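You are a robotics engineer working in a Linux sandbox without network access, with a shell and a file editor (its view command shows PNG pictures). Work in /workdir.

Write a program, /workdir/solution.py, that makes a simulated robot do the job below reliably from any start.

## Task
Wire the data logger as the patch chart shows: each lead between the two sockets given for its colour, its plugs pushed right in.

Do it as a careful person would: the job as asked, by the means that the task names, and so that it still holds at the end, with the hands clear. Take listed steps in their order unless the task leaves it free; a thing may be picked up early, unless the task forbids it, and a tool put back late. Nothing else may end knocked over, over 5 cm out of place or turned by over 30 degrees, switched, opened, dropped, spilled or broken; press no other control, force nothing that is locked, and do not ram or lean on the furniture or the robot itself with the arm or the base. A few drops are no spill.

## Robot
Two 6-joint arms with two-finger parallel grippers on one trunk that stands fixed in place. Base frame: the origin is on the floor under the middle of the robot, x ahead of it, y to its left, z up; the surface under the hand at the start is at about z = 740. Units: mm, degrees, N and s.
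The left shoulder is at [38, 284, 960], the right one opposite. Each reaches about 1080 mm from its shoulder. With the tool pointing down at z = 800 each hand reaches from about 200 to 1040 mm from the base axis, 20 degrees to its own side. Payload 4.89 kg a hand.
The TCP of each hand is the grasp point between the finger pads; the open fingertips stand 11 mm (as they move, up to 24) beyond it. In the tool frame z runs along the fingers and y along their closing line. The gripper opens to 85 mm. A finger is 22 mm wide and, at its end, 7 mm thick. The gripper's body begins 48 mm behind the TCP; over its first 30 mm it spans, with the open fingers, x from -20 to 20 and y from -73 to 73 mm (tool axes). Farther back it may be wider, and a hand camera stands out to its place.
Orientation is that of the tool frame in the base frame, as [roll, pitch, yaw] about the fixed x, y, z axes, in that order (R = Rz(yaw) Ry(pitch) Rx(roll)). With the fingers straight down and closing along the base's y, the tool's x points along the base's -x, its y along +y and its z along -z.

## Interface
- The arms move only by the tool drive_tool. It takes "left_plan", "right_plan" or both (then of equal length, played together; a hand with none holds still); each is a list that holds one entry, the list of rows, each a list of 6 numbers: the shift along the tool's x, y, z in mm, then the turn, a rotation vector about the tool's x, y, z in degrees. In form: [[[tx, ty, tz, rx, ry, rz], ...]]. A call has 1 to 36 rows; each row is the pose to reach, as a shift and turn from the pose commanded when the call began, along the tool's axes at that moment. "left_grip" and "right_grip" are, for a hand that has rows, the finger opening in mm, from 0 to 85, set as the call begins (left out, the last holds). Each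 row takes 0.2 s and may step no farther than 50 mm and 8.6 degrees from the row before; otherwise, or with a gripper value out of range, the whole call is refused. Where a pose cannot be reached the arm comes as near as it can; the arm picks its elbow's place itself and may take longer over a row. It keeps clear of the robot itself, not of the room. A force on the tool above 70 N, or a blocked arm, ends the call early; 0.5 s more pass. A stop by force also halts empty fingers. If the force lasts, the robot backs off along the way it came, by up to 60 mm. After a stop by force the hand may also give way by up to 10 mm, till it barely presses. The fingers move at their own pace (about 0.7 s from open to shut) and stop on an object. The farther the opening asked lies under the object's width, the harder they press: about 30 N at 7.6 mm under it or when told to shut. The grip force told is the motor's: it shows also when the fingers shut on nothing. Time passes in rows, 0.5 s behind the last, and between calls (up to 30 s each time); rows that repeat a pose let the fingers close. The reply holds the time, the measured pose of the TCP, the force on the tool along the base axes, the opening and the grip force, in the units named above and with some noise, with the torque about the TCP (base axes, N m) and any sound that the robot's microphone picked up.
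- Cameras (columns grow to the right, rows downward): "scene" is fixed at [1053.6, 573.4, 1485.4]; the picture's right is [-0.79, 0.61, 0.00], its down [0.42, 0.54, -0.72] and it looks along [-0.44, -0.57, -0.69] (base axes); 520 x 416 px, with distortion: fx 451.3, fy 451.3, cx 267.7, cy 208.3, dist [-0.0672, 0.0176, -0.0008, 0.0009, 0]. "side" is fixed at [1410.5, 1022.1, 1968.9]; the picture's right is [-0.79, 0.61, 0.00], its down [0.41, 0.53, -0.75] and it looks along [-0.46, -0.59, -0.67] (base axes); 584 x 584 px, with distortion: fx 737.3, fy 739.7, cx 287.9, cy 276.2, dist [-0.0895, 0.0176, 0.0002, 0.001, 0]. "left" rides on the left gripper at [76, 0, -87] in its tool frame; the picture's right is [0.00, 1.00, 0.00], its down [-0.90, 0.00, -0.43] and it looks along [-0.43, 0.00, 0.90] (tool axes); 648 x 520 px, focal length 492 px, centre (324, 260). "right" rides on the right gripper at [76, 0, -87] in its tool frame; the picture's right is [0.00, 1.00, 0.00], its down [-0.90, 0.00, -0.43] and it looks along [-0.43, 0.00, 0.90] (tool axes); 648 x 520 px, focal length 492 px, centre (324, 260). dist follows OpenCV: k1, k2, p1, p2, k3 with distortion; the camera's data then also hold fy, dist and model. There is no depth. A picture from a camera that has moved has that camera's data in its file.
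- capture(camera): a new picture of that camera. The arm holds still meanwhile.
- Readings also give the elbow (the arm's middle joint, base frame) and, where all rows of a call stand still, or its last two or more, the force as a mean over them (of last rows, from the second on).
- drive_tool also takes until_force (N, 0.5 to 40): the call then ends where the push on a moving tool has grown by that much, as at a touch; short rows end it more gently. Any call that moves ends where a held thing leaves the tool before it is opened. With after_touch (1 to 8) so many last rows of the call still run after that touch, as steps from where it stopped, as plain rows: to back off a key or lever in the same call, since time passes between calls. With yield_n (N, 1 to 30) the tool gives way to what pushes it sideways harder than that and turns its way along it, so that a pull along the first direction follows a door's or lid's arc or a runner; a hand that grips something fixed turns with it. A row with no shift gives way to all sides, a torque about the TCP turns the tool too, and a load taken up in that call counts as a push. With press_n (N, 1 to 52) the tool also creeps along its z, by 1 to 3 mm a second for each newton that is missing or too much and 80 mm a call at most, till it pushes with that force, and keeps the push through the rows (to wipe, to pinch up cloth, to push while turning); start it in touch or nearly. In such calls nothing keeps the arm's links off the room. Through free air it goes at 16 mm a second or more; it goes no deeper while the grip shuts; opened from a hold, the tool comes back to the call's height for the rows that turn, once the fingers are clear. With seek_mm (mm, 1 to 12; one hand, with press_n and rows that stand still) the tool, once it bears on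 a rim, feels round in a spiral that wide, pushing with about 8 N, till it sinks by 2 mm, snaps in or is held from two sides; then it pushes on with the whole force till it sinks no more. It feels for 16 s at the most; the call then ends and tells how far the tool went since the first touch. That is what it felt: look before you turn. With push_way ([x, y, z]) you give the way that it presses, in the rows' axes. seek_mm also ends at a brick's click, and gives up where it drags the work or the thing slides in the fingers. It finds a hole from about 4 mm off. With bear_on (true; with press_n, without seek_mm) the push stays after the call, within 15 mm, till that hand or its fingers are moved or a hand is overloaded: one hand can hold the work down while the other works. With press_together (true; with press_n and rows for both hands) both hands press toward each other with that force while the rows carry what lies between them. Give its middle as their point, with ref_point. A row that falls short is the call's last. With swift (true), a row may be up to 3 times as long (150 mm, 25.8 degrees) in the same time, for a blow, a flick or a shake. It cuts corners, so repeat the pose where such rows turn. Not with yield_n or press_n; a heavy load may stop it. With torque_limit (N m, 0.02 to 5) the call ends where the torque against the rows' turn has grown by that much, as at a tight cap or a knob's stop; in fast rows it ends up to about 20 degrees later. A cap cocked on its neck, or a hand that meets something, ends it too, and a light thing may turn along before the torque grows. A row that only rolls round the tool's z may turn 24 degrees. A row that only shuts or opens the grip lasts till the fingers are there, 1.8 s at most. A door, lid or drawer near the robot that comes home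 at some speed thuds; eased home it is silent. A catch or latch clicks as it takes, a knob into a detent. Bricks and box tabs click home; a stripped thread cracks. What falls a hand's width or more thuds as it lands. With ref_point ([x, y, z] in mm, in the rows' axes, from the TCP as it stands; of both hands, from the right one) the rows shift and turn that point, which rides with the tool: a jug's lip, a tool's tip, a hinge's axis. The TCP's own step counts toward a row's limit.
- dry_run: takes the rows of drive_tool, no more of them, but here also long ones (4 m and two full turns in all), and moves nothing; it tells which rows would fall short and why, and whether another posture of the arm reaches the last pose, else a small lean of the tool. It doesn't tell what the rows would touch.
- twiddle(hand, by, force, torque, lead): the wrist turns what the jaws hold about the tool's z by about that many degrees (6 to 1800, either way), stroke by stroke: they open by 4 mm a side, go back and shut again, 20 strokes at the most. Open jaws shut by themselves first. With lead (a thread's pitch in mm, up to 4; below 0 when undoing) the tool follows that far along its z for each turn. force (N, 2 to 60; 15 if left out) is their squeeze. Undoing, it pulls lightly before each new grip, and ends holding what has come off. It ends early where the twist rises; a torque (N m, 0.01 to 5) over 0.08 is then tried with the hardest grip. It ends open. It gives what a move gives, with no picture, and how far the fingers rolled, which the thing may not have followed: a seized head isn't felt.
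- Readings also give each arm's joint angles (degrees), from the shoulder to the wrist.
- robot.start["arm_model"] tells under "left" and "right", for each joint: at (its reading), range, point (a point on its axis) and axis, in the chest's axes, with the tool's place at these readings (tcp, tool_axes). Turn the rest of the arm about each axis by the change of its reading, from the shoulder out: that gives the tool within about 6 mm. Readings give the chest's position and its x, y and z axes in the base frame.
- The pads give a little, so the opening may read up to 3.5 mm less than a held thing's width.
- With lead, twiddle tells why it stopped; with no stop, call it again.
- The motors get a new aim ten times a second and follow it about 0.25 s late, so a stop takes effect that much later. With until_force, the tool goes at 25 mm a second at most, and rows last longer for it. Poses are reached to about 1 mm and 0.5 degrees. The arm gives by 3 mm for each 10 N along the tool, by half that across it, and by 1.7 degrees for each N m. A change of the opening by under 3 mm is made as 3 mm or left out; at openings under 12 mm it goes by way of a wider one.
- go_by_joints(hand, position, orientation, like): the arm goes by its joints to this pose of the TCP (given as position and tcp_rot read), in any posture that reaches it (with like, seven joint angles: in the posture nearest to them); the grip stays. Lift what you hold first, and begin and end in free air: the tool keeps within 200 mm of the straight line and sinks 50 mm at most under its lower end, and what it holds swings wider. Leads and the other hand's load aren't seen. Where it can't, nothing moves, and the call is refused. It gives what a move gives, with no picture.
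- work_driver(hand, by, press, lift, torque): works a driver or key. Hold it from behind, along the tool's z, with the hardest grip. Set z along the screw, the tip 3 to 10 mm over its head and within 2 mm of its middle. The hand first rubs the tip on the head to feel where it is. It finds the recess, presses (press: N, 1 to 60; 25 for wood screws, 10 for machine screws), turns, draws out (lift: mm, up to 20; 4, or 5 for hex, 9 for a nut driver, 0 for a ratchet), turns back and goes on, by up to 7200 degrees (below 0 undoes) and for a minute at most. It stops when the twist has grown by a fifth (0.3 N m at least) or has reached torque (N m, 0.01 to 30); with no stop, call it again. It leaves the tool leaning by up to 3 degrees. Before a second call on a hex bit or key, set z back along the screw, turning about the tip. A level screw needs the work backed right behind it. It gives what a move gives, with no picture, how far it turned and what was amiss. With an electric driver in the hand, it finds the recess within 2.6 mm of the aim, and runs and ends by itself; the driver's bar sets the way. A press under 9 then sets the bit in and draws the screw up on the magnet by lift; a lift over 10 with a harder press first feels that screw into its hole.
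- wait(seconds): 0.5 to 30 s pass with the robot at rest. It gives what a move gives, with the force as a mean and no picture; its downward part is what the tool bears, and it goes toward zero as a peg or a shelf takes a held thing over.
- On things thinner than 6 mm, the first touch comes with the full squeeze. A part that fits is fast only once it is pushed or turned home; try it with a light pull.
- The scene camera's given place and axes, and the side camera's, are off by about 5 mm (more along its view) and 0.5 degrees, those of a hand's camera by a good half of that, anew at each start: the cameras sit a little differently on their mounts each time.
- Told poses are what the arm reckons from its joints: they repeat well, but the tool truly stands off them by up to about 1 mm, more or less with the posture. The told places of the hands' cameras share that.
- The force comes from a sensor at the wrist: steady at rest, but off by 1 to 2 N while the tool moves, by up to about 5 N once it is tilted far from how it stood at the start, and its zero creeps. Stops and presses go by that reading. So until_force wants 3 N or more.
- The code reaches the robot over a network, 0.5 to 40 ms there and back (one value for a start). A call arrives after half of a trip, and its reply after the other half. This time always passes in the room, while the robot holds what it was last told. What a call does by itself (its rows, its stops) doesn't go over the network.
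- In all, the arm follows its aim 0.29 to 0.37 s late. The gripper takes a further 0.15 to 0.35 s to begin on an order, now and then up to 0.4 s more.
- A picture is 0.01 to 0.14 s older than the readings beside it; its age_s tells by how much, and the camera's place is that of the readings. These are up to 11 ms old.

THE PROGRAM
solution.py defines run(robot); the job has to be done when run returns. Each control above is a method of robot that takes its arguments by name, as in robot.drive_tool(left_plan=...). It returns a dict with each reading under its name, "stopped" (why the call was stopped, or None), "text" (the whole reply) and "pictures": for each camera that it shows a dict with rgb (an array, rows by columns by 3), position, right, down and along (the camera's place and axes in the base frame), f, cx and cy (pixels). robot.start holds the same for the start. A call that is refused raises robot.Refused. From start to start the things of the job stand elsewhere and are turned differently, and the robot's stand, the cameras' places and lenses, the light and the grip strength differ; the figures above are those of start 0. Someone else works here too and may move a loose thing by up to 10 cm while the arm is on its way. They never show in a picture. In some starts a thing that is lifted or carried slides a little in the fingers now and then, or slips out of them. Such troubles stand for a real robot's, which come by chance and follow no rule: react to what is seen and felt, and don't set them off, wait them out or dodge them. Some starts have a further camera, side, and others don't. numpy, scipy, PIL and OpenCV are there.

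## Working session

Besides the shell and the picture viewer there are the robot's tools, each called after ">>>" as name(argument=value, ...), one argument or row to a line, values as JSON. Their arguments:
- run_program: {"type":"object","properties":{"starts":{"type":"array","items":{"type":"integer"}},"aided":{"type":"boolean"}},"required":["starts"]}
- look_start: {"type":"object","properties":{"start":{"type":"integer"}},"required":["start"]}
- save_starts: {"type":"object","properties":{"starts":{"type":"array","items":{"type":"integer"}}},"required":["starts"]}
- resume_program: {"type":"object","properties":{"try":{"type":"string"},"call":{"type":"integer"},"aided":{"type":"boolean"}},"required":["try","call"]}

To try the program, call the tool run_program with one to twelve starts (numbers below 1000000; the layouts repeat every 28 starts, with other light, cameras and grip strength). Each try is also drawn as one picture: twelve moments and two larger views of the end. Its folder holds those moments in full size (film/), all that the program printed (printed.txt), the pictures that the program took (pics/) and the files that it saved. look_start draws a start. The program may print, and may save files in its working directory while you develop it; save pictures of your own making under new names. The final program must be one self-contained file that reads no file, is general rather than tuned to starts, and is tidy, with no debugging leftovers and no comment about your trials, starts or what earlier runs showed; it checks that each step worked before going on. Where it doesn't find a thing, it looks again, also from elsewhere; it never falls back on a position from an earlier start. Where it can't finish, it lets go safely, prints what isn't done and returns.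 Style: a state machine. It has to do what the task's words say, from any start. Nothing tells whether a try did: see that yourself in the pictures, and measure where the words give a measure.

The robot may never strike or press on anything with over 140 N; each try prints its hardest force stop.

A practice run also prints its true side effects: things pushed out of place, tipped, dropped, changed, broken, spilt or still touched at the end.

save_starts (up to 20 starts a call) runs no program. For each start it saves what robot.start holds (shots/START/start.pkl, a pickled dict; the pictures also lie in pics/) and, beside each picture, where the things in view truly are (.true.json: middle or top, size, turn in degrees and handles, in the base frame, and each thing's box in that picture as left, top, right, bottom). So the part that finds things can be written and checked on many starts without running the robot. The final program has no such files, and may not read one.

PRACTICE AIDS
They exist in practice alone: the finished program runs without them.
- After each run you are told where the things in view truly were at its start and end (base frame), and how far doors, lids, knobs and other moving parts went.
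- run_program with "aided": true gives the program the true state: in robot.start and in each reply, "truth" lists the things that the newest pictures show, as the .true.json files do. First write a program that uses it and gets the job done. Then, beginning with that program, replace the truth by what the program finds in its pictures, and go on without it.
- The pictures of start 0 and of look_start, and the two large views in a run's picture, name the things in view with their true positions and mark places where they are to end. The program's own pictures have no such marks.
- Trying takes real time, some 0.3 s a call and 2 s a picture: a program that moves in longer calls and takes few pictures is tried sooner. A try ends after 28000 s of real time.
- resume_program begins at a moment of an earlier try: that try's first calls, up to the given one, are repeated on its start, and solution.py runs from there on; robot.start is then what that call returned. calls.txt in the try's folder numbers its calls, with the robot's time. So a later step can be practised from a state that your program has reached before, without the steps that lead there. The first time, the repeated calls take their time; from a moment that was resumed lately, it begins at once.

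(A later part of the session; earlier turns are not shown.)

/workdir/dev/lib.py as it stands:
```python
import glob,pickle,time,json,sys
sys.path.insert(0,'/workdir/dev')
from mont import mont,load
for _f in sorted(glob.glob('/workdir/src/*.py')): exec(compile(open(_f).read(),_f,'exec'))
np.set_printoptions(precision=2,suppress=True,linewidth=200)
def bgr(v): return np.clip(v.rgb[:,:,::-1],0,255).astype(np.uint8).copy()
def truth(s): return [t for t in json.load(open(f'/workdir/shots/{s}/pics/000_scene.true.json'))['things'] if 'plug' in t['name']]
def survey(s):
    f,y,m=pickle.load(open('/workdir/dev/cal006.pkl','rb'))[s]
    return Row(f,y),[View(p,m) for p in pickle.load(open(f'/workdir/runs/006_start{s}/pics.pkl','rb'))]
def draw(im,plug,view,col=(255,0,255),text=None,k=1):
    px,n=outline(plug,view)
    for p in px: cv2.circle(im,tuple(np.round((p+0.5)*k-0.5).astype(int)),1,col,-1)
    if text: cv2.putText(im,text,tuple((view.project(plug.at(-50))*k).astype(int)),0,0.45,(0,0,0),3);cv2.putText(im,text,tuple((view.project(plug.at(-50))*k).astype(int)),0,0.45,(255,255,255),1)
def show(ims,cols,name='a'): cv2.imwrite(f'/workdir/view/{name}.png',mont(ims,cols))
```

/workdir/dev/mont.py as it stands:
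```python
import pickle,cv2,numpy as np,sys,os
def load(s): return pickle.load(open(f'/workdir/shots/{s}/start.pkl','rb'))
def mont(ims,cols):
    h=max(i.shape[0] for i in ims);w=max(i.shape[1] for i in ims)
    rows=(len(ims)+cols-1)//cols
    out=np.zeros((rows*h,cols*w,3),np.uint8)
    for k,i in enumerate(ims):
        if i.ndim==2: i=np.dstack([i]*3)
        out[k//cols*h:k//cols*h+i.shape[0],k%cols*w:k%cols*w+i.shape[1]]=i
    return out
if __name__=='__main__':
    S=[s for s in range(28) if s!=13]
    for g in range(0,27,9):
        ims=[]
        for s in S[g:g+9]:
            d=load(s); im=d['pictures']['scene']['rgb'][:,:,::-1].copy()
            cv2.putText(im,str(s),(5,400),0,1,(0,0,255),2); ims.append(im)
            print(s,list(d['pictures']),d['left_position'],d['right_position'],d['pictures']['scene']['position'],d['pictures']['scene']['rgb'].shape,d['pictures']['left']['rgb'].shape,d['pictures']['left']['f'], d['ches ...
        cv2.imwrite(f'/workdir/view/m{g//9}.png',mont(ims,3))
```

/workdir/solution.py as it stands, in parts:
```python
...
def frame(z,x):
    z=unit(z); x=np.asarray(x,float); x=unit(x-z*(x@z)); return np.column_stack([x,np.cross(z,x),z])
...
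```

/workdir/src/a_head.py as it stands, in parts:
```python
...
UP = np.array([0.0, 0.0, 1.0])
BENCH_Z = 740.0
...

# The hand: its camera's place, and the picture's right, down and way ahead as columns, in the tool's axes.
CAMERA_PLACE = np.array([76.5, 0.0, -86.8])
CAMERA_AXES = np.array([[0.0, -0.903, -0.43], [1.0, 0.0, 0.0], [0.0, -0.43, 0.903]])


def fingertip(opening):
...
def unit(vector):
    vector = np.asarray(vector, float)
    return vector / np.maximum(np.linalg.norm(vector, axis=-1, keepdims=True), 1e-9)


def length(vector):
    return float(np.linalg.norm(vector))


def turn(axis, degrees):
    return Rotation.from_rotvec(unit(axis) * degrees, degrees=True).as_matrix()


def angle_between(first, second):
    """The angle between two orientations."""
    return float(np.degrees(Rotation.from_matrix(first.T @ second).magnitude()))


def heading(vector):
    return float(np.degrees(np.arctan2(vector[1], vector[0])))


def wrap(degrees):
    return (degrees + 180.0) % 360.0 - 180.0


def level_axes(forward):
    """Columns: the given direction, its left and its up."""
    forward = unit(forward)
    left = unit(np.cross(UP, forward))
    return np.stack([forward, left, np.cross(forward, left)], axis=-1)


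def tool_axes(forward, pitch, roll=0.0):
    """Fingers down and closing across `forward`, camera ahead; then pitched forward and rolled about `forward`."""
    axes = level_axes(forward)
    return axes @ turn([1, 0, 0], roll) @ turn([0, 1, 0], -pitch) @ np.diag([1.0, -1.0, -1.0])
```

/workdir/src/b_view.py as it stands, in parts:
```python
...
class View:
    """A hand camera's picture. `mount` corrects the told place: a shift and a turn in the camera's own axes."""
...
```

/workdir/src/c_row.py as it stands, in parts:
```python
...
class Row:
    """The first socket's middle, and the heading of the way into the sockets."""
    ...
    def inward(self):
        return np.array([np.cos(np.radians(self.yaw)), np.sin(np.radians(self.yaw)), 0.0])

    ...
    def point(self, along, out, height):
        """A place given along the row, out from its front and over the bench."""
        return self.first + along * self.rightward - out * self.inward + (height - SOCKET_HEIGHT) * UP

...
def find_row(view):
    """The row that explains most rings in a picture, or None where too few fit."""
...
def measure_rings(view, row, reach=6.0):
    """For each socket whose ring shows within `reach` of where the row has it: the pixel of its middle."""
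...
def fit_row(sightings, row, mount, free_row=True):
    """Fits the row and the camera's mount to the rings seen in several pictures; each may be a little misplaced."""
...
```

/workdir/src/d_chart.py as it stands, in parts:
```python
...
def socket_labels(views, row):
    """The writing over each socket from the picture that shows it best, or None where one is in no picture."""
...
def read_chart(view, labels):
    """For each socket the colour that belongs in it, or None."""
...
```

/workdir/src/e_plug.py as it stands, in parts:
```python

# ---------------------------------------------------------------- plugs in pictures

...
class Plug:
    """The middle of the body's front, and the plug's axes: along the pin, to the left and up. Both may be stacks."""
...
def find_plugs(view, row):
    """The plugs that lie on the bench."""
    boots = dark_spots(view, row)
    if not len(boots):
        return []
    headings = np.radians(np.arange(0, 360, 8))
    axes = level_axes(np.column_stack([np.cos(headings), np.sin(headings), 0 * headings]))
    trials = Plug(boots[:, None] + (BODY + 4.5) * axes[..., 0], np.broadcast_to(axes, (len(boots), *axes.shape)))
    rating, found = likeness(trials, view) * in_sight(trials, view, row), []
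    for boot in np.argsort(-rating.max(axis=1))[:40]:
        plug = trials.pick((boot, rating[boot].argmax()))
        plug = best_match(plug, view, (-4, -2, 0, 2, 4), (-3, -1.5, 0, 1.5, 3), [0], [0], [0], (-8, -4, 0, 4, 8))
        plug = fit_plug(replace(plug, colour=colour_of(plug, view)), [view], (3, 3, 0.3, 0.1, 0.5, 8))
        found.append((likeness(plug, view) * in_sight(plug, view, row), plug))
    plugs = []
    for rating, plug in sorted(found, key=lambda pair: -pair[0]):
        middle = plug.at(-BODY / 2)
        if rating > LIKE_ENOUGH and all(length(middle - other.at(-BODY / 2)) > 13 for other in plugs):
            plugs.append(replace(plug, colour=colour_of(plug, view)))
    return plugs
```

View /workdir/view/a.png

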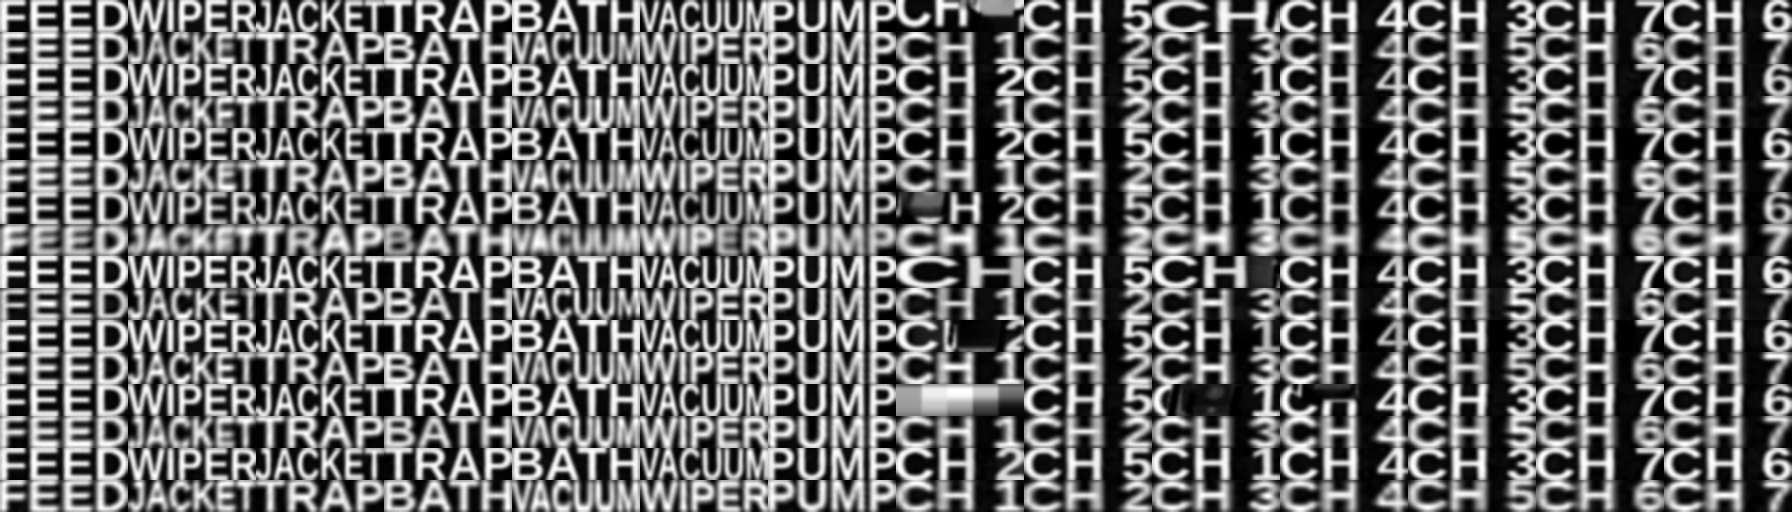

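```bash
cd /workdir; cat > src/f_arm.py <<'E'


# ---------------------------------------------------------------- the arms

@dataclass
class Pose:
    """The TCP and the tool's axes. Both may be stacks."""
    position: np.ndarray
    axes: np.ndarray

    def shifted(self, step):
        return Pose(self.position + step, self.axes)

    def place(self, points):
        """Points given in the tool's axes, in the base frame."""
        return self.position[..., None, :] + points @ np.swapaxes(self.axes, -1, -2)

    def pick(self, index):
        return Pose(self.position[index], self.axes[index])

    def toward(self, other, share):
        swing = Rotation.from_matrix(self.axes.T @ other.axes).as_rotvec()
        return Pose(self.position + share * (other.position - self.position),
                    self.axes @ Rotation.from_rotvec(share * swing).as_matrix())

    def held(self, plug):
        """A plug in the tool's axes."""
        return Plug((plug.front - self.position) @ self.axes, self.axes.T @ plug.axes, plug.colour)

    def holding(self, held):
        """A held plug in the base frame."""
        return Plug(self.position + self.axes @ held.front, self.axes @ held.axes, held.colour)


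def pose_that_puts(held, front, axes):
    """The pose that brings a held plug's front and axes there."""
    tool = axes @ held.axes.T
    return Pose(front - tool @ held.front, tool)


def viewing_pose(target, distance, way, tilt):
    """The pose whose camera looks at the target, along the heading `way` and tilted from straight down."""
    axes = tool_axes(direction(way), tilt + CAMERA_TILT)
    return Pose(target - axes @ (distance * CAMERA_AXES[:, 2] + CAMERA_PLACE), axes)


@dataclass
class Posture:
    """An arm's joints from the shoulder to the hand, its spare reach, and the turn and lean of its last joint."""
    joints: np.ndarray
    spare: np.ndarray
    twist: np.ndarray
    lean: np.ndarray


class Arm:
    def __init__(self, robot, name):
        self.robot, self.name, self.side = robot, name, 1 if name == "left" else -1
        self.shoulder = np.array(robot.start["chest position"]) + SHOULDER * [1, self.side, 1]
        self.mount, self.calibrated = np.zeros(6), False
        self.read(robot.start)
        self.aim = self.pose

    def read(self, reply):
        axes = Rotation.from_euler("xyz", reply[f"{self.name}_tcp_rot"], degrees=True).as_matrix()
        self.pose = Pose(np.array(reply[f"{self.name}_position"], float), axes)
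        self.force = np.array(reply.get(f"{self.name}_mean force", reply[f"{self.name}_wrist_force"]), float)
        self.width = reply[f"{self.name}_gripper_width"]

    def posture(self, pose):
        along = pose.axes[..., 2]
        hand = pose.position - TOOL_LENGTH * along
        flat = (hand - self.shoulder) * [1, 1, 0]
        offset = np.arcsin(np.minimum(WRIST_OFFSET / np.linalg.norm(flat, axis=-1, keepdims=True), 1.0))
        ahead = unit(flat) * np.cos(offset) + self.side * np.cross(UP, unit(flat)) * np.sin(offset)
        aside = np.cross(UP, ahead)
        link = unit(np.cross(along, aside))
        wrist = hand - WRIST_LINK * link + self.side * WRIST_OFFSET * aside
        span = np.linalg.norm(wrist - self.shoulder, axis=-1, keepdims=True)
        near = np.minimum((UPPER_ARM ** 2 + span ** 2 - FOREARM ** 2) / (2 * span), UPPER_ARM)
        line = unit(wrist - self.shoulder)
        elbow = self.shoulder + near * line + np.sqrt(UPPER_ARM ** 2 - near ** 2) * np.cross(line, aside)
        joints = np.stack([self.shoulder + 0 * hand, elbow, wrist, hand - WRIST_LINK * link, hand], axis=-2)
        twist = np.degrees(np.arctan2((link * pose.axes[..., 1]).sum(-1), -(link * pose.axes[..., 0]).sum(-1)))
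        return Posture(joints, UPPER_ARM + FOREARM - span[..., 0], twist, np.abs((along * aside).sum(-1)))

    def reaches(self, pose, spare=5.0):
        posture = self.posture(pose)
        return ((posture.spare > spare) & (posture.spare < 580) & (np.abs(posture.twist) < 168)
                & (posture.lean < 0.99) & (posture.joints[..., 2].min(axis=-1) > BENCH_Z + 85))

    def drive(self, poses, grip=None, pressing=False, **options):
        """Plays poses as rows; False if the call was stopped. Unless pressing, the arm is taken to be at its aim."""
        rows = [[*((pose.position - self.aim.position) @ self.aim.axes),
                 *Rotation.from_matrix(self.aim.axes.T @ pose.axes).as_rotvec(degrees=True)] for pose in poses]
        options[f"{self.name}_plan"] = [np.round(rows, 3).tolist()]
        if grip is not None:
            options[f"{self.name}_grip"] = float(grip)
        reply = self.robot.drive_tool(**options)
        self.read(reply)
        self.aim = poses[-1] if pressing and not reply["stopped"] else self.pose
        return not reply["stopped"]

    def path(self, start, end, pace):
        """Rows between two poses, turning the way that keeps the last joint off its stop."""
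        swing = self.posture(start).twist - self.posture(end).twist
        if abs(swing) > 120:
            middle = Pose((start.position + end.position) / 2, turn(UP, swing / 2) @ start.axes)
            return self.path(start, middle, pace) + self.path(middle, end, pace)
        count = int(max(length(end.position - start.position) / pace, angle_between(start.axes, end.axes) / 7)) + 1
        return [start.toward(end, (index + 1) / count) for index in range(count)]

    def move(self, *stations, pace=40.0, **options):
        rows = [row for start, end in zip((self.aim, *stations), stations) for row in self.path(start, end, pace)]
        while rows:
            count = next((index for index, row in enumerate(rows)
                          if index == 34 or angle_between(self.aim.axes, row.axes) > 150), len(rows))
            part, rows = rows[:count], rows[count:]
            if not self.drive(part + part[-1:], pressing=bool(rows) or options.get("pressing", False),
                              **{key: value for key, value in options.items() if key != "pressing"}):
                return False
        return True

    def settle(self, pose):
        """Takes out what a move has left of its way."""
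        for _ in range(2):
            if length(self.pose.position - pose.position) > 0.45 or angle_between(self.pose.axes, pose.axes) > 0.4:
                self.move(pose)

    def grip(self, opening):
        self.drive([self.aim] * 4, grip=opening)

    def look(self):
        return View(self.robot.capture(camera=self.name)["pictures"][self.name], self.mount, self.width)
E
python3 - <<'E'
s=open('/workdir/src/a_head.py').read()
s=s.replace('''# The hand: its camera's''','''# An arm: the left shoulder from the chest, and the links from there to the TCP.
SHOULDER = np.array([60.0, 420.0, 0.0])
UPPER_ARM, FOREARM, WRIST_OFFSET, WRIST_LINK, TOOL_LENGTH = 425.0, 392.2, 133.3, 99.7, 242.0

# The hand: its camera's''')
s=s.replace('''[0.0, -0.43, 0.903]])
''','''[0.0, -0.43, 0.903]])
CAMERA_TILT = 25.5
''')
s=s.replace('''def wrap(degrees):''','''def direction(degrees):
    """The level unit vector of a heading."""
    radians = np.radians(degrees)
    return np.stack([np.cos(radians), np.sin(radians), 0 * radians], axis=-1)


def wrap(degrees):''')
open('/workdir/src/a_head.py','w').write(s)
s=open('/workdir/src/c_row.py').read()
s=s.replace("return np.array([np.cos(np.radians(self.yaw)), np.sin(np.radians(self.yaw)), 0.0])","return direction(self.yaw)")
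open('/workdir/src/c_row.py','w').write(s)
s=open('/workdir/src/e_plug.py').read()
s=s.replace('''    headings = np.radians(np.arange(0, 360, 8))
    axes = level_axes(np.column_stack([np.cos(headings), np.sin(headings), 0 * headings]))
''','''    axes = level_axes(direction(np.arange(0, 360, 8)))
''')
open('/workdir/src/e_plug.py','w').write(s)
E
cat > dev/ex5.py <<'E'

import pickle
def run(robot):
    L,R=Arm(robot,'left'),Arm(robot,'right');pics=[]
    def look(a):
        p=robot.capture(camera=a.name)['pictures'][a.name];pics.append(p);return View(p,a.mount,a.width)
    up=R.pose.shifted([0,0,1250-R.pose.position[2]]);print(R.move(up,Pose(np.array([300.,-300,1250]),up.axes)))
    print(L.move(Pose(np.array([680.,380,1060]),tool_axes([0,-1,0],78))))
    v=look(L);row=find_row(v);S=[(v,measure_rings(v,row,9))];row,L.mount=fit_row(S,row,L.mount)
    for along,out,h,dist,way,tilt in ((310,-170,110,620,0,54),(80,40,10,280,35,28),(310,40,10,270,0,30),(540,40,10,280,-35,28),(330,10,20,180,0,15)):
        for k in range(10):
            p=viewing_pose(row.point(along+15*k,out,h),dist,row.yaw+way,tilt)
            if L.reaches(p):break
        ok=L.move(p);q=L.posture(L.pose)
        v=look(L);r=measure_rings(v,row,9)
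        if r:S.append((v,r));row,L.mount=fit_row(S,row,L.mount)
        print(k,ok,'err %.1f'%length(L.pose.position-p.position),'tw %.0f'%q.twist,len(r),row.first.round(1),'%.2f'%row.yaw,L.mount.round(2))
    V=[View(p,L.mount) for p in pics]
    labels=socket_labels(V[2:],row);w=labels and read_chart(V[1],labels)
    print('WIRING',w and ''.join(w[i][0] for i in range(14)))
    pickle.dump((pics,row.first,row.yaw,L.mount),open('pics.pkl','wb'))
E
cat src/[a-f]*.py dev/ex5.py > solution.py; cd dev; python3 - <<'E'
from lib import *
class Rb: start=load(0)
for n in ('left','right'):
    a=Arm(Rb,n);q=a.posture(a.pose);print(q.joints,q.twist,Rb.start[n+'_joint angles'],Rb.start[n+'_elbow'])
a=Arm(Rb,'left');print(a.posture(Pose(np.array([680.,380,1060]),tool_axes([0,-1,0],30))).twist)
row=Row(np.array([1026,-188,772.]),-90)
for along,out,h,dist,way,tilt in ((310,-170,110,620,0,54),(80,40,10,280,35,28),(310,40,10,270,0,30),(540,40,10,280,-35,28),(330,10,20,180,0,15)):
    p=viewing_pose(row.point(along,out,h),dist,row.yaw+way,tilt);q=a.posture(p);print(p.position,a.reaches(p),q.spare,q.lean,q.twist,q.joints[:,2].min())
E
```

```text
[[  60.    420.    960.  ]
 [  62.5   419.6  1384.99]
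 [ 442.61  358.53 1310.1 ]
 [ 421.46  226.92 1310.1 ]
 [ 519.9   211.1  1310.1 ]] -9.127502130269095 [9.1, 0.3, 0.0, 100.7, 101.0, 90.0, 9.0] [61.0, 413.0, 1385.0]
[[  60.   -420.    960.  ]
 [  66.57 -419.1  1384.95]
 [ 433.81 -368.8  1256.8 ]
 [ 415.72 -236.73 1256.8 ]
 [ 514.5  -223.2  1256.8 ]] 7.799573267446508 [7.7, 0.8, 0.0, 108.3, 109.1, 90.0, 7.7] [65.1, -412.0, 1384.8]
-67.47928318366009
[ 716.     72.5  1123.13] True 218.95968624494424 0.9826067343278867 -78.72605887361647 960.0
[884.42 -60.06 884.05] True 116.56364759790506 0.5230882748625744 -152.9895409102046 956.5981509501637
[716.   -41.03 871.57] True 219.3956123215155 0.8093635372918955 -108.71338620344278 960.0
[547.58 -60.06 884.05] True 232.87606170756294 0.7638447649331315 -61.13502714987655 960.0
[ 696.   -129.5   818.18] True 176.97629383970445 0.6046987014751862 -117.25790630743091 960.0
```

>>> run_program(
  starts=[2,3,5,6,9,10],
)

```text
start 2: the program ran to its end; ended at 19 s after 13 calls; force stops 0; side effects: none; picture: runs/008_start2/film.png
truly, at the start (base frame, mm): green lead middle [980.0, 99.0, 743.0]; green plug middle [1010.0, -18.0, 747.0], turned -178.0 degrees; green plug middle [958.0, -20.0, 747.0], turned -178.0 degrees; yellow lead middle [888.0, 88.0, 743.0]; yellow plug middle [884.0, -33.0, 747.0], turned 166.0 degrees; yellow plug middle [834.0, -20.0, 747.0], turned 166.0 degrees; blue lead middle [791.0, 137.0, 743.0]; blue plug middle [777.0, 17.0, 747.0], turned 161.0 degrees; blue plug middle [728.0, 34.0, 747.0], turned 161.0 degrees; red lead middle [620.0, 128.0, 743.0]; red plug middle [667.0, 16.0, 747.0], turned -170.0 degrees; red plug middle [616.0, 7.0, 747.0], turned -170.0 degrees; purple lead middle [556.0, 96.0, 743.0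]; purple plug middle [580.0, -22.0, 747.0], turned 179.0 degrees; purple plug middle [528.0, -21.0, 747.0], turned 179.0 degrees; orange lead middle [387.0, 115.0, 743.0]
truly, at the end (base frame, mm): green lead middle [980.0, 99.0, 743.0]; green plug middle [1010.0, -18.0, 747.0], turned -178.0 degrees; green plug middle [958.0, -20.0, 747.0], turned -178.0 degrees; yellow lead middle [888.0, 88.0, 743.0]; yellow plug middle [884.0, -33.0, 747.0], turned 166.0 degrees; yellow plug middle [834.0, -20.0, 747.0], turned 166.0 degrees; blue lead middle [791.0, 137.0, 743.0]; blue plug middle [777.0, 17.0, 747.0], turned 161.0 degrees; blue plug middle [728.0, 34.0, 747.0], turned 161.0 degrees; red lead middle [620.0, 128.0, 743.0]; red plug middle [667.0, 16.0, 747.0], turned -170.0 degrees; red plug middle [616.0, 7.0, 747.0], turned -170.0 degrees; purple lead middle [556.0, 96.0, 743.0]; purple plug middle [580.0, -22.0, 747.0], turned 179.0 degrees; purple plug middle [528.0, -21.0, 747.0], turned 179.0 degrees; orange lead middle [387.0, 115.0, 743.0]
True
True
0 True err 0.8 tw -43 8 [975.6 -95.1 773.3] -89.95 [-0.    0.03 -0.07  0.21 -0.07  0.09]
0 True err 1.1 tw -147 5 [978.4 -88.  771.3] -89.78 [-1.4   4.42 -3.61  0.12 -0.2  -0.  ]
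0 True err 1.0 tw -95 7 [978.9 -87.5 772.4] -89.82 [-2.46  3.88 -4.93  0.11 -0.14  0.02]
0 True err 0.7 tw -51 5 [979.1 -87.2 773.7] -89.89 [-2.97  3.81 -6.25  0.17 -0.1   0.06]
0 True err 1.0 tw -109 5 [979.3 -87.1 773.6] -89.86 [-3.13  3.84 -6.12  0.17 -0.1   0.05]
WIRING rygbyrbgogppog

start 3: the program ran to its end; ended at 20 s after 13 calls; force stops 0; side effects: none; picture: runs/008_start3/film.png
truly, at the start (base frame, mm): green lead middle [903.0, 96.0, 743.0]; green plug middle [976.0, -1.0, 747.0], turned -156.0 degrees; green plug middle [929.0, -23.0, 747.0], turned -156.0 degrees; yellow lead middle [850.0, 98.0, 744.0]; yellow plug middle [866.0, -24.0, 747.0], turned -178.0 degrees; yellow plug middle [816.0, -15.0, 747.0], turned 175.0 degrees; blue lead middle [766.0, 96.0, 743.0]; blue plug middle [769.0, -25.0, 747.0], turned 172.0 degrees; blue plug middle [719.0, -15.0, 747.0], turned 167.0 degrees; red lead middle [644.0, 96.0, 743.0]; red plug middle [667.0, -23.0, 747.0], turned -180.0 degrees; red plug middle [615.0, -23.0, 747.0], turned 180.0 degrees; purple lead middle [571.0, 93.0, 743.0]; purple plug middle [576.0, -29.0, 747.0], turned 168.0 degrees; purple plug middle [525.0, -18.0, 747.0], turned 168.0 degrees; orange lead middle [422.0, 124.0, 743.0]
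truly, at the end (base frame, mm): green lead middle [903.0, 96.0, 743.0]; green plug middle [976.0, -1.0, 747.0], turned -156.0 degrees; green plug middle [929.0, -23.0, 747.0], turned -156.0 degrees; yellow lead middle [850.0, 98.0, 744.0]; yellow plug middle [866.0, -24.0, 747.0], turned -178.0 degrees; yellow plug middle [816.0, -15.0, 747.0], turned 175.0 degrees; blue lead middle [766.0, 96.0, 743.0]; blue plug middle [769.0, -25.0, 747.0], turned 172.0 degrees; blue plug middle [719.0, -15.0, 747.0], turned 167.0 degrees; red lead middle [644.0, 96.0, 743.0]; red plug middle [667.0, -23.0, 747.0], turned -180.0 degrees; red plug middle [615.0, -23.0, 747.0], turned 180.0 degrees; purple lead middle [571.0, 93.0, 743.0]; purple plug middle [576.0, -29.0, 747.0], turned 168.0 degrees; purple plug middle [525.0, -18.0, 747.0], turned 168.0 degrees; orange lead middle [422.0, 124.0, 743.0]
True
True
0 True err 0.8 tw -41 8 [976.7 -85.5 768.2] -90.08 [-0.   -0.04 -0.04 -0.1   0.01 -0.3 ]
0 True err 0.9 tw -147 5 [976.6 -88.5 769.8] -90.02 [ 0.73 -2.03  1.72  0.01 -0.05 -0.33]
0 True err 1.6 tw -94 7 [978.2 -87.9 771.6] -90.03 [-0.93 -3.58  0.18 -0.02 -0.05 -0.33]
0 True err 0.6 tw -50 5 [978.4 -88.2 771.7] -90.00 [-0.87 -3.81  0.33 -0.01 -0.06 -0.35]
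0 True err 0.3 tw -109 5 [978.5 -88.1 771.9] -89.99 [-0.92 -3.9   0.17 -0.01 -0.06 -0.35]
WIRING rygbyrbgogppog

start 5: the program ran to its end; ended at 19 s after 13 calls; force stops 0; side effects: none; picture: runs/008_start5/film.png
truly, at the start (base frame, mm): green lead middle [1027.0, 151.0, 743.0]; green plug middle [1002.0, 33.0, 747.0], turned 156.0 degrees; green plug middle [955.0, 54.0, 747.0], turned 156.0 degrees; yellow lead middle [829.0, 171.0, 743.0]; yellow plug middle [888.0, 66.0, 747.0], turned -163.0 degrees; yellow plug middle [839.0, 51.0, 747.0], turned -163.0 degrees; blue lead middle [725.0, 90.0, 743.0]; blue plug middle [778.0, -19.0, 747.0], turned -167.0 degrees; blue plug middle [727.0, -31.0, 747.0], turned -167.0 degrees; red lead middle [650.0, 102.0, 743.0]; red plug middle [662.0, -19.0, 747.0], turned 173.0 degrees; red plug middle [610.0, -12.0, 747.0], turned 173.0 degrees; purple lead middle [524.0, 85.0, 743.0]; purple plug middle [565.0, -29.0, 747.0], turned -173.0 degrees; purple plug middle [514.0, -35.0, 747.0], turned -173.0 degrees; orange lead middle [423.0, 137.0, 743.0]
truly, at the end (base frame, mm): green lead middle [1027.0, 151.0, 743.0]; green plug middle [1002.0, 33.0, 747.0], turned 156.0 degrees; green plug middle [955.0, 54.0, 747.0], turned 156.0 degrees; yellow lead middle [829.0, 171.0, 743.0]; yellow plug middle [888.0, 66.0, 747.0], turned -163.0 degrees; yellow plug middle [839.0, 51.0, 747.0], turned -163.0 degrees; blue lead middle [725.0, 90.0, 743.0]; blue plug middle [778.0, -19.0, 747.0], turned -167.0 degrees; blue plug middle [727.0, -31.0, 747.0], turned -167.0 degrees; red lead middle [650.0, 102.0, 743.0]; red plug middle [662.0, -19.0, 747.0], turned 173.0 degrees; red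 plug middle [610.0, -12.0, 747.0], turned 173.0 degrees; purple lead middle [524.0, 85.0, 743.0]; purple plug middle [565.0, -29.0, 747.0], turned -173.0 degrees; purple plug middle [514.0, -35.0, 747.0], turned -173.0 degrees; orange lead middle [423.0, 137.0, 743.0]
True
True
0 True err 0.8 tw -41 8 [977.2 -86.9 770.5] -89.90 [-0.    0.02 -0.01  0.09  0.25 -0.13]
0 True err 0.5 tw -147 5 [977.7 -88.  770.1] -89.89 [-0.55 -0.12  1.07  0.11  0.25 -0.13]
0 True err 1.1 tw -96 7 [978.4 -87.5 771.5] -89.92 [-1.63 -0.92 -0.2   0.11  0.28 -0.11]
0 True err 0.6 tw -50 5 [978.8 -87.4 772. ] -89.93 [-2.08 -1.11 -0.67  0.12  0.29 -0.1 ]
0 True err 0.6 tw -109 5 [978.9 -87.3 772.4] -89.91 [-2.17 -1.24 -0.86  0.13  0.28 -0.11]
WIRING rygbyrbgogppog

start 6: the program ran to its end; ended at 18 s after 13 calls; force stops 0; side effects: none; picture: runs/008_start6/film.png
truly, at the start (base frame, mm): green lead middle [1040.0, 184.0, 743.0]; green plug middle [1015.0, 66.0, 747.0], turned 156.0 degrees; green plug middle [967.0, 87.0, 747.0], turned 156.0 degrees; yellow lead middle [904.0, 176.0, 743.0]; yellow plug middle [890.0, 56.0, 747.0], turned 161.0 degrees; yellow plug middle [841.0, 73.0, 747.0], turned 161.0 degrees; blue lead middle [738.0, 136.0, 743.0]; blue plug middle [768.0, 19.0, 747.0], turned -178.0 degrees; blue plug middle [716.0, 17.0, 747.0], turned -178.0 degrees; red lead middle [616.0, 148.0, 743.0]; red plug middle [668.0, 37.0, 747.0], turned -167.0 degrees; red plug middle [618.0, 28.0, 747.0], turned -170.0 degrees; purple lead middle [573.0, 150.0, 746.0]; purple plug middle [573.0, 26.0, 747.0], turned 172.0 degrees; purple plug middle [523.0, 43.0, 747.0], turned 166.0 degrees; orange lead middle [504.0, 134.0, 744.0]
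truly, at the end (base frame, mm): green lead middle [1040.0, 184.0, 743.0]; green plug middle [1015.0, 66.0, 747.0], turned 156.0 degrees; green plug middle [967.0, 87.0, 747.0], turned 156.0 degrees; yellow lead middle [904.0, 176.0, 743.0]; yellow plug middle [890.0, 56.0, 747.0], turned 161.0 degrees; yellow plug middle [841.0, 73.0, 747.0], turned 161.0 degrees; blue lead middle [738.0, 136.0, 743.0]; blue plug middle [768.0, 19.0, 747.0], turned -178.0 degrees; blue plug middle [716.0, 17.0, 747.0], turned -178.0 degrees; red lead middle [616.0, 148.0, 743.0]; red plug middle [668.0, 37.0, 747.0], turned -167.0 degrees; red plug middle [618.0, 28.0, 747.0], turned -170.0 degrees; purple lead middle [573.0, 150.0, 746.0]; purple plug middle [573.0, 26.0, 747.0], turned 172.0 degrees; purple plug middle [523.0, 43.0, 747.0], turned 166.0 degrees; orange lead middle [504.0, 134.0, 744.0]
True
True
0 True err 1.1 tw -32 7 [978.5 -36.8 772.3] -89.99 [ 0.01  0.06  0.16 -0.01  0.04 -0.24]
0 True err 1.0 tw -143 5 [978.6 -37.9 772.5] -90.00 [-0.28 -0.06  0.73  0.06  0.05 -0.23]
0 True err 0.3 tw -86 7 [978.  -38.1 772.6] -90.03 [ 0.16  0.32  0.67  0.11  0.06 -0.22]
0 True err 0.5 tw -45 5 [977.5 -38.2 772.7] -90.04 [ 0.65  0.58  0.69  0.14  0.06 -0.22]
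0 True err 0.5 tw -103 5 [977.4 -38.4 772.1] -90.06 [ 0.68  0.83  1.19  0.13  0.08 -0.21]
WIRING rygbyrbgogppog

start 9: the program ran to its end; ended at 19 s after 13 calls; force stops 0; side effects: none; picture: runs/008_start9/film.png
truly, at the start (base frame, mm): green lead middle [962.0, 208.0, 741.0]; green plug middle [969.0, 87.0, 747.0], turned 171.0 degrees; green plug middle [918.0, 95.0, 747.0], turned 171.0 degrees; yellow lead middle [861.0, 85.0, 743.0]; yellow plug middle [897.0, -30.0, 747.0], turned -175.0 degrees; yellow plug middle [845.0, -35.0, 747.0], turned -175.0 degrees; blue lead middle [708.0, 91.0, 743.0]; blue plug middle [765.0, -16.0, 747.0], turned -164.0 degrees; blue plug middle [715.0, -29.0, 747.0], turned -164.0 degrees; red lead middle [658.0, 111.0, 744.0]; red plug middle [668.0, -13.0, 747.0], turned 176.0 degrees; red plug middle [619.0, 0.0, 747.0], turned 174.0 degrees; purple lead middle [554.0, 105.0, 743.0]; purple plug middle [566.0, -15.0, 747.0], turned 173.0 degrees; purple plug middle [514.0, -9.0, 747.0], turned 173.0 degrees; orange lead middle [416.0, 147.0, 743.0]
truly, at the end (base frame, mm): green lead middle [962.0, 208.0, 741.0]; green plug middle [969.0, 87.0, 747.0], turned 171.0 degrees; green plug middle [918.0, 95.0, 747.0], turned 171.0 degrees; yellow lead middle [861.0, 85.0, 743.0]; yellow plug middle [897.0, -30.0, 747.0], turned -175.0 degrees; yellow plug middle [845.0, -35.0, 747.0], turned -175.0 degrees; blue lead middle [708.0, 91.0, 743.0]; blue plug middle [765.0, -16.0, 747.0], turned -164.0 degrees; blue plug middle [715.0, -29.0, 747.0], turned -164.0 degrees; red lead middle [658.0, 111.0, 744.0]; red plug middle [668.0, -13.0, 747.0], turned 176.0 degrees; red plug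 middle [619.0, 0.0, 747.0], turned 174.0 degrees; purple lead middle [554.0, 105.0, 743.0]; purple plug middle [566.0, -15.0, 747.0], turned 173.0 degrees; purple plug middle [514.0, -9.0, 747.0], turned 173.0 degrees; orange lead middle [416.0, 147.0, 743.0]
True
True
0 True err 0.8 tw -41 8 [979.8 -84.9 773.9] -89.97 [-0.02  0.05  0.03  0.11 -0.08  0.18]
0 True err 1.4 tw -147 5 [981.3 -86.6 773.5] -89.92 [-1.06 -0.04  1.8   0.18 -0.12  0.16]
0 True err 0.5 tw -95 7 [978.9 -87.  772.1] -89.98 [ 0.5   2.18  2.68  0.27 -0.04  0.18]
0 True err 0.3 tw -50 5 [978.6 -86.9 772.2] -90.00 [ 0.63  2.34  2.55  0.28 -0.03  0.19]
0 True err 0.9 tw -108 5 [978.7 -87.  772.2] -89.98 [ 0.6   2.38  2.69  0.29 -0.04  0.18]
WIRING rygbyrbgogppog

start 10: the program ran to its end; ended at 19 s after 13 calls; force stops 0; side effects: none; picture: runs/008_start10/film.png
truly, at the start (base frame, mm): green lead middle [932.0, 135.0, 743.0]; green plug middle [972.0, 21.0, 747.0], turned -173.0 degrees; green plug middle [920.0, 15.0, 747.0], turned -173.0 degrees; yellow lead middle [866.0, 181.0, 743.0]; yellow plug middle [877.0, 60.0, 747.0], turned 173.0 degrees; yellow plug middle [826.0, 67.0, 747.0], turned 173.0 degrees; blue lead middle [710.0, 146.0, 743.0]; blue plug middle [768.0, 39.0, 747.0], turned -164.0 degrees; blue plug middle [718.0, 25.0, 747.0], turned -164.0 degrees; red lead middle [631.0, 160.0, 743.0]; red plug middle [673.0, 47.0, 747.0], turned -172.0 degrees; red plug middle [622.0, 40.0, 747.0], turned -172.0 degrees; purple lead middle [549.0, 168.0, 743.0]; purple plug middle [577.0, 51.0, 747.0], turned -179.0 degrees; purple plug middle [525.0, 50.0, 747.0], turned -179.0 degrees; orange lead middle [421.0, 173.0, 743.0]
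truly, at the end (base frame, mm): green lead middle [932.0, 135.0, 743.0]; green plug middle [972.0, 21.0, 747.0], turned -173.0 degrees; green plug middle [920.0, 15.0, 747.0], turned -173.0 degrees; yellow lead middle [866.0, 181.0, 743.0]; yellow plug middle [877.0, 60.0, 747.0], turned 173.0 degrees; yellow plug middle [826.0, 67.0, 747.0], turned 173.0 degrees; blue lead middle [710.0, 146.0, 743.0]; blue plug middle [768.0, 39.0, 747.0], turned -164.0 degrees; blue plug middle [718.0, 25.0, 747.0], turned -164.0 degrees; red lead middle [631.0, 160.0, 743.0]; red plug middle [673.0, 47.0, 747.0], turned -172.0 degrees; red plug middle [622.0, 40.0, 747.0], turned -172.0 degrees; purple lead middle [549.0, 168.0, 743.0]; purple plug middle [577.0, 51.0, 747.0], turned -179.0 degrees; purple plug middle [525.0, 50.0, 747.0], turned -179.0 degrees; orange lead middle [421.0, 173.0, 743.0]
True
True
0 True err 1.2 tw -32 7 [980.6 -40.  771.6] -89.94 [-0.02  0.07  0.06  0.12  0.02  0.06]
0 True err 1.3 tw -143 5 [979.7 -38.6 772.1] -89.91 [ 1.14 -0.45 -0.96  0.02  0.    0.03]
0 True err 0.8 tw -87 7 [978.6 -38.6 771.9] -89.97 [ 1.55  0.4  -1.12  0.07  0.06  0.06]
0 True err 0.7 tw -45 5 [978.5 -38.4 772.2] -90.00 [ 1.5   0.59 -1.57  0.09  0.09  0.08]
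0 True err 0.9 tw -103 5 [978.2 -38.7 772.3] -90.04 [ 1.52  0.57 -1.59  0.11  0.13  0.11]
WIRING rygbyrbgogppog
```

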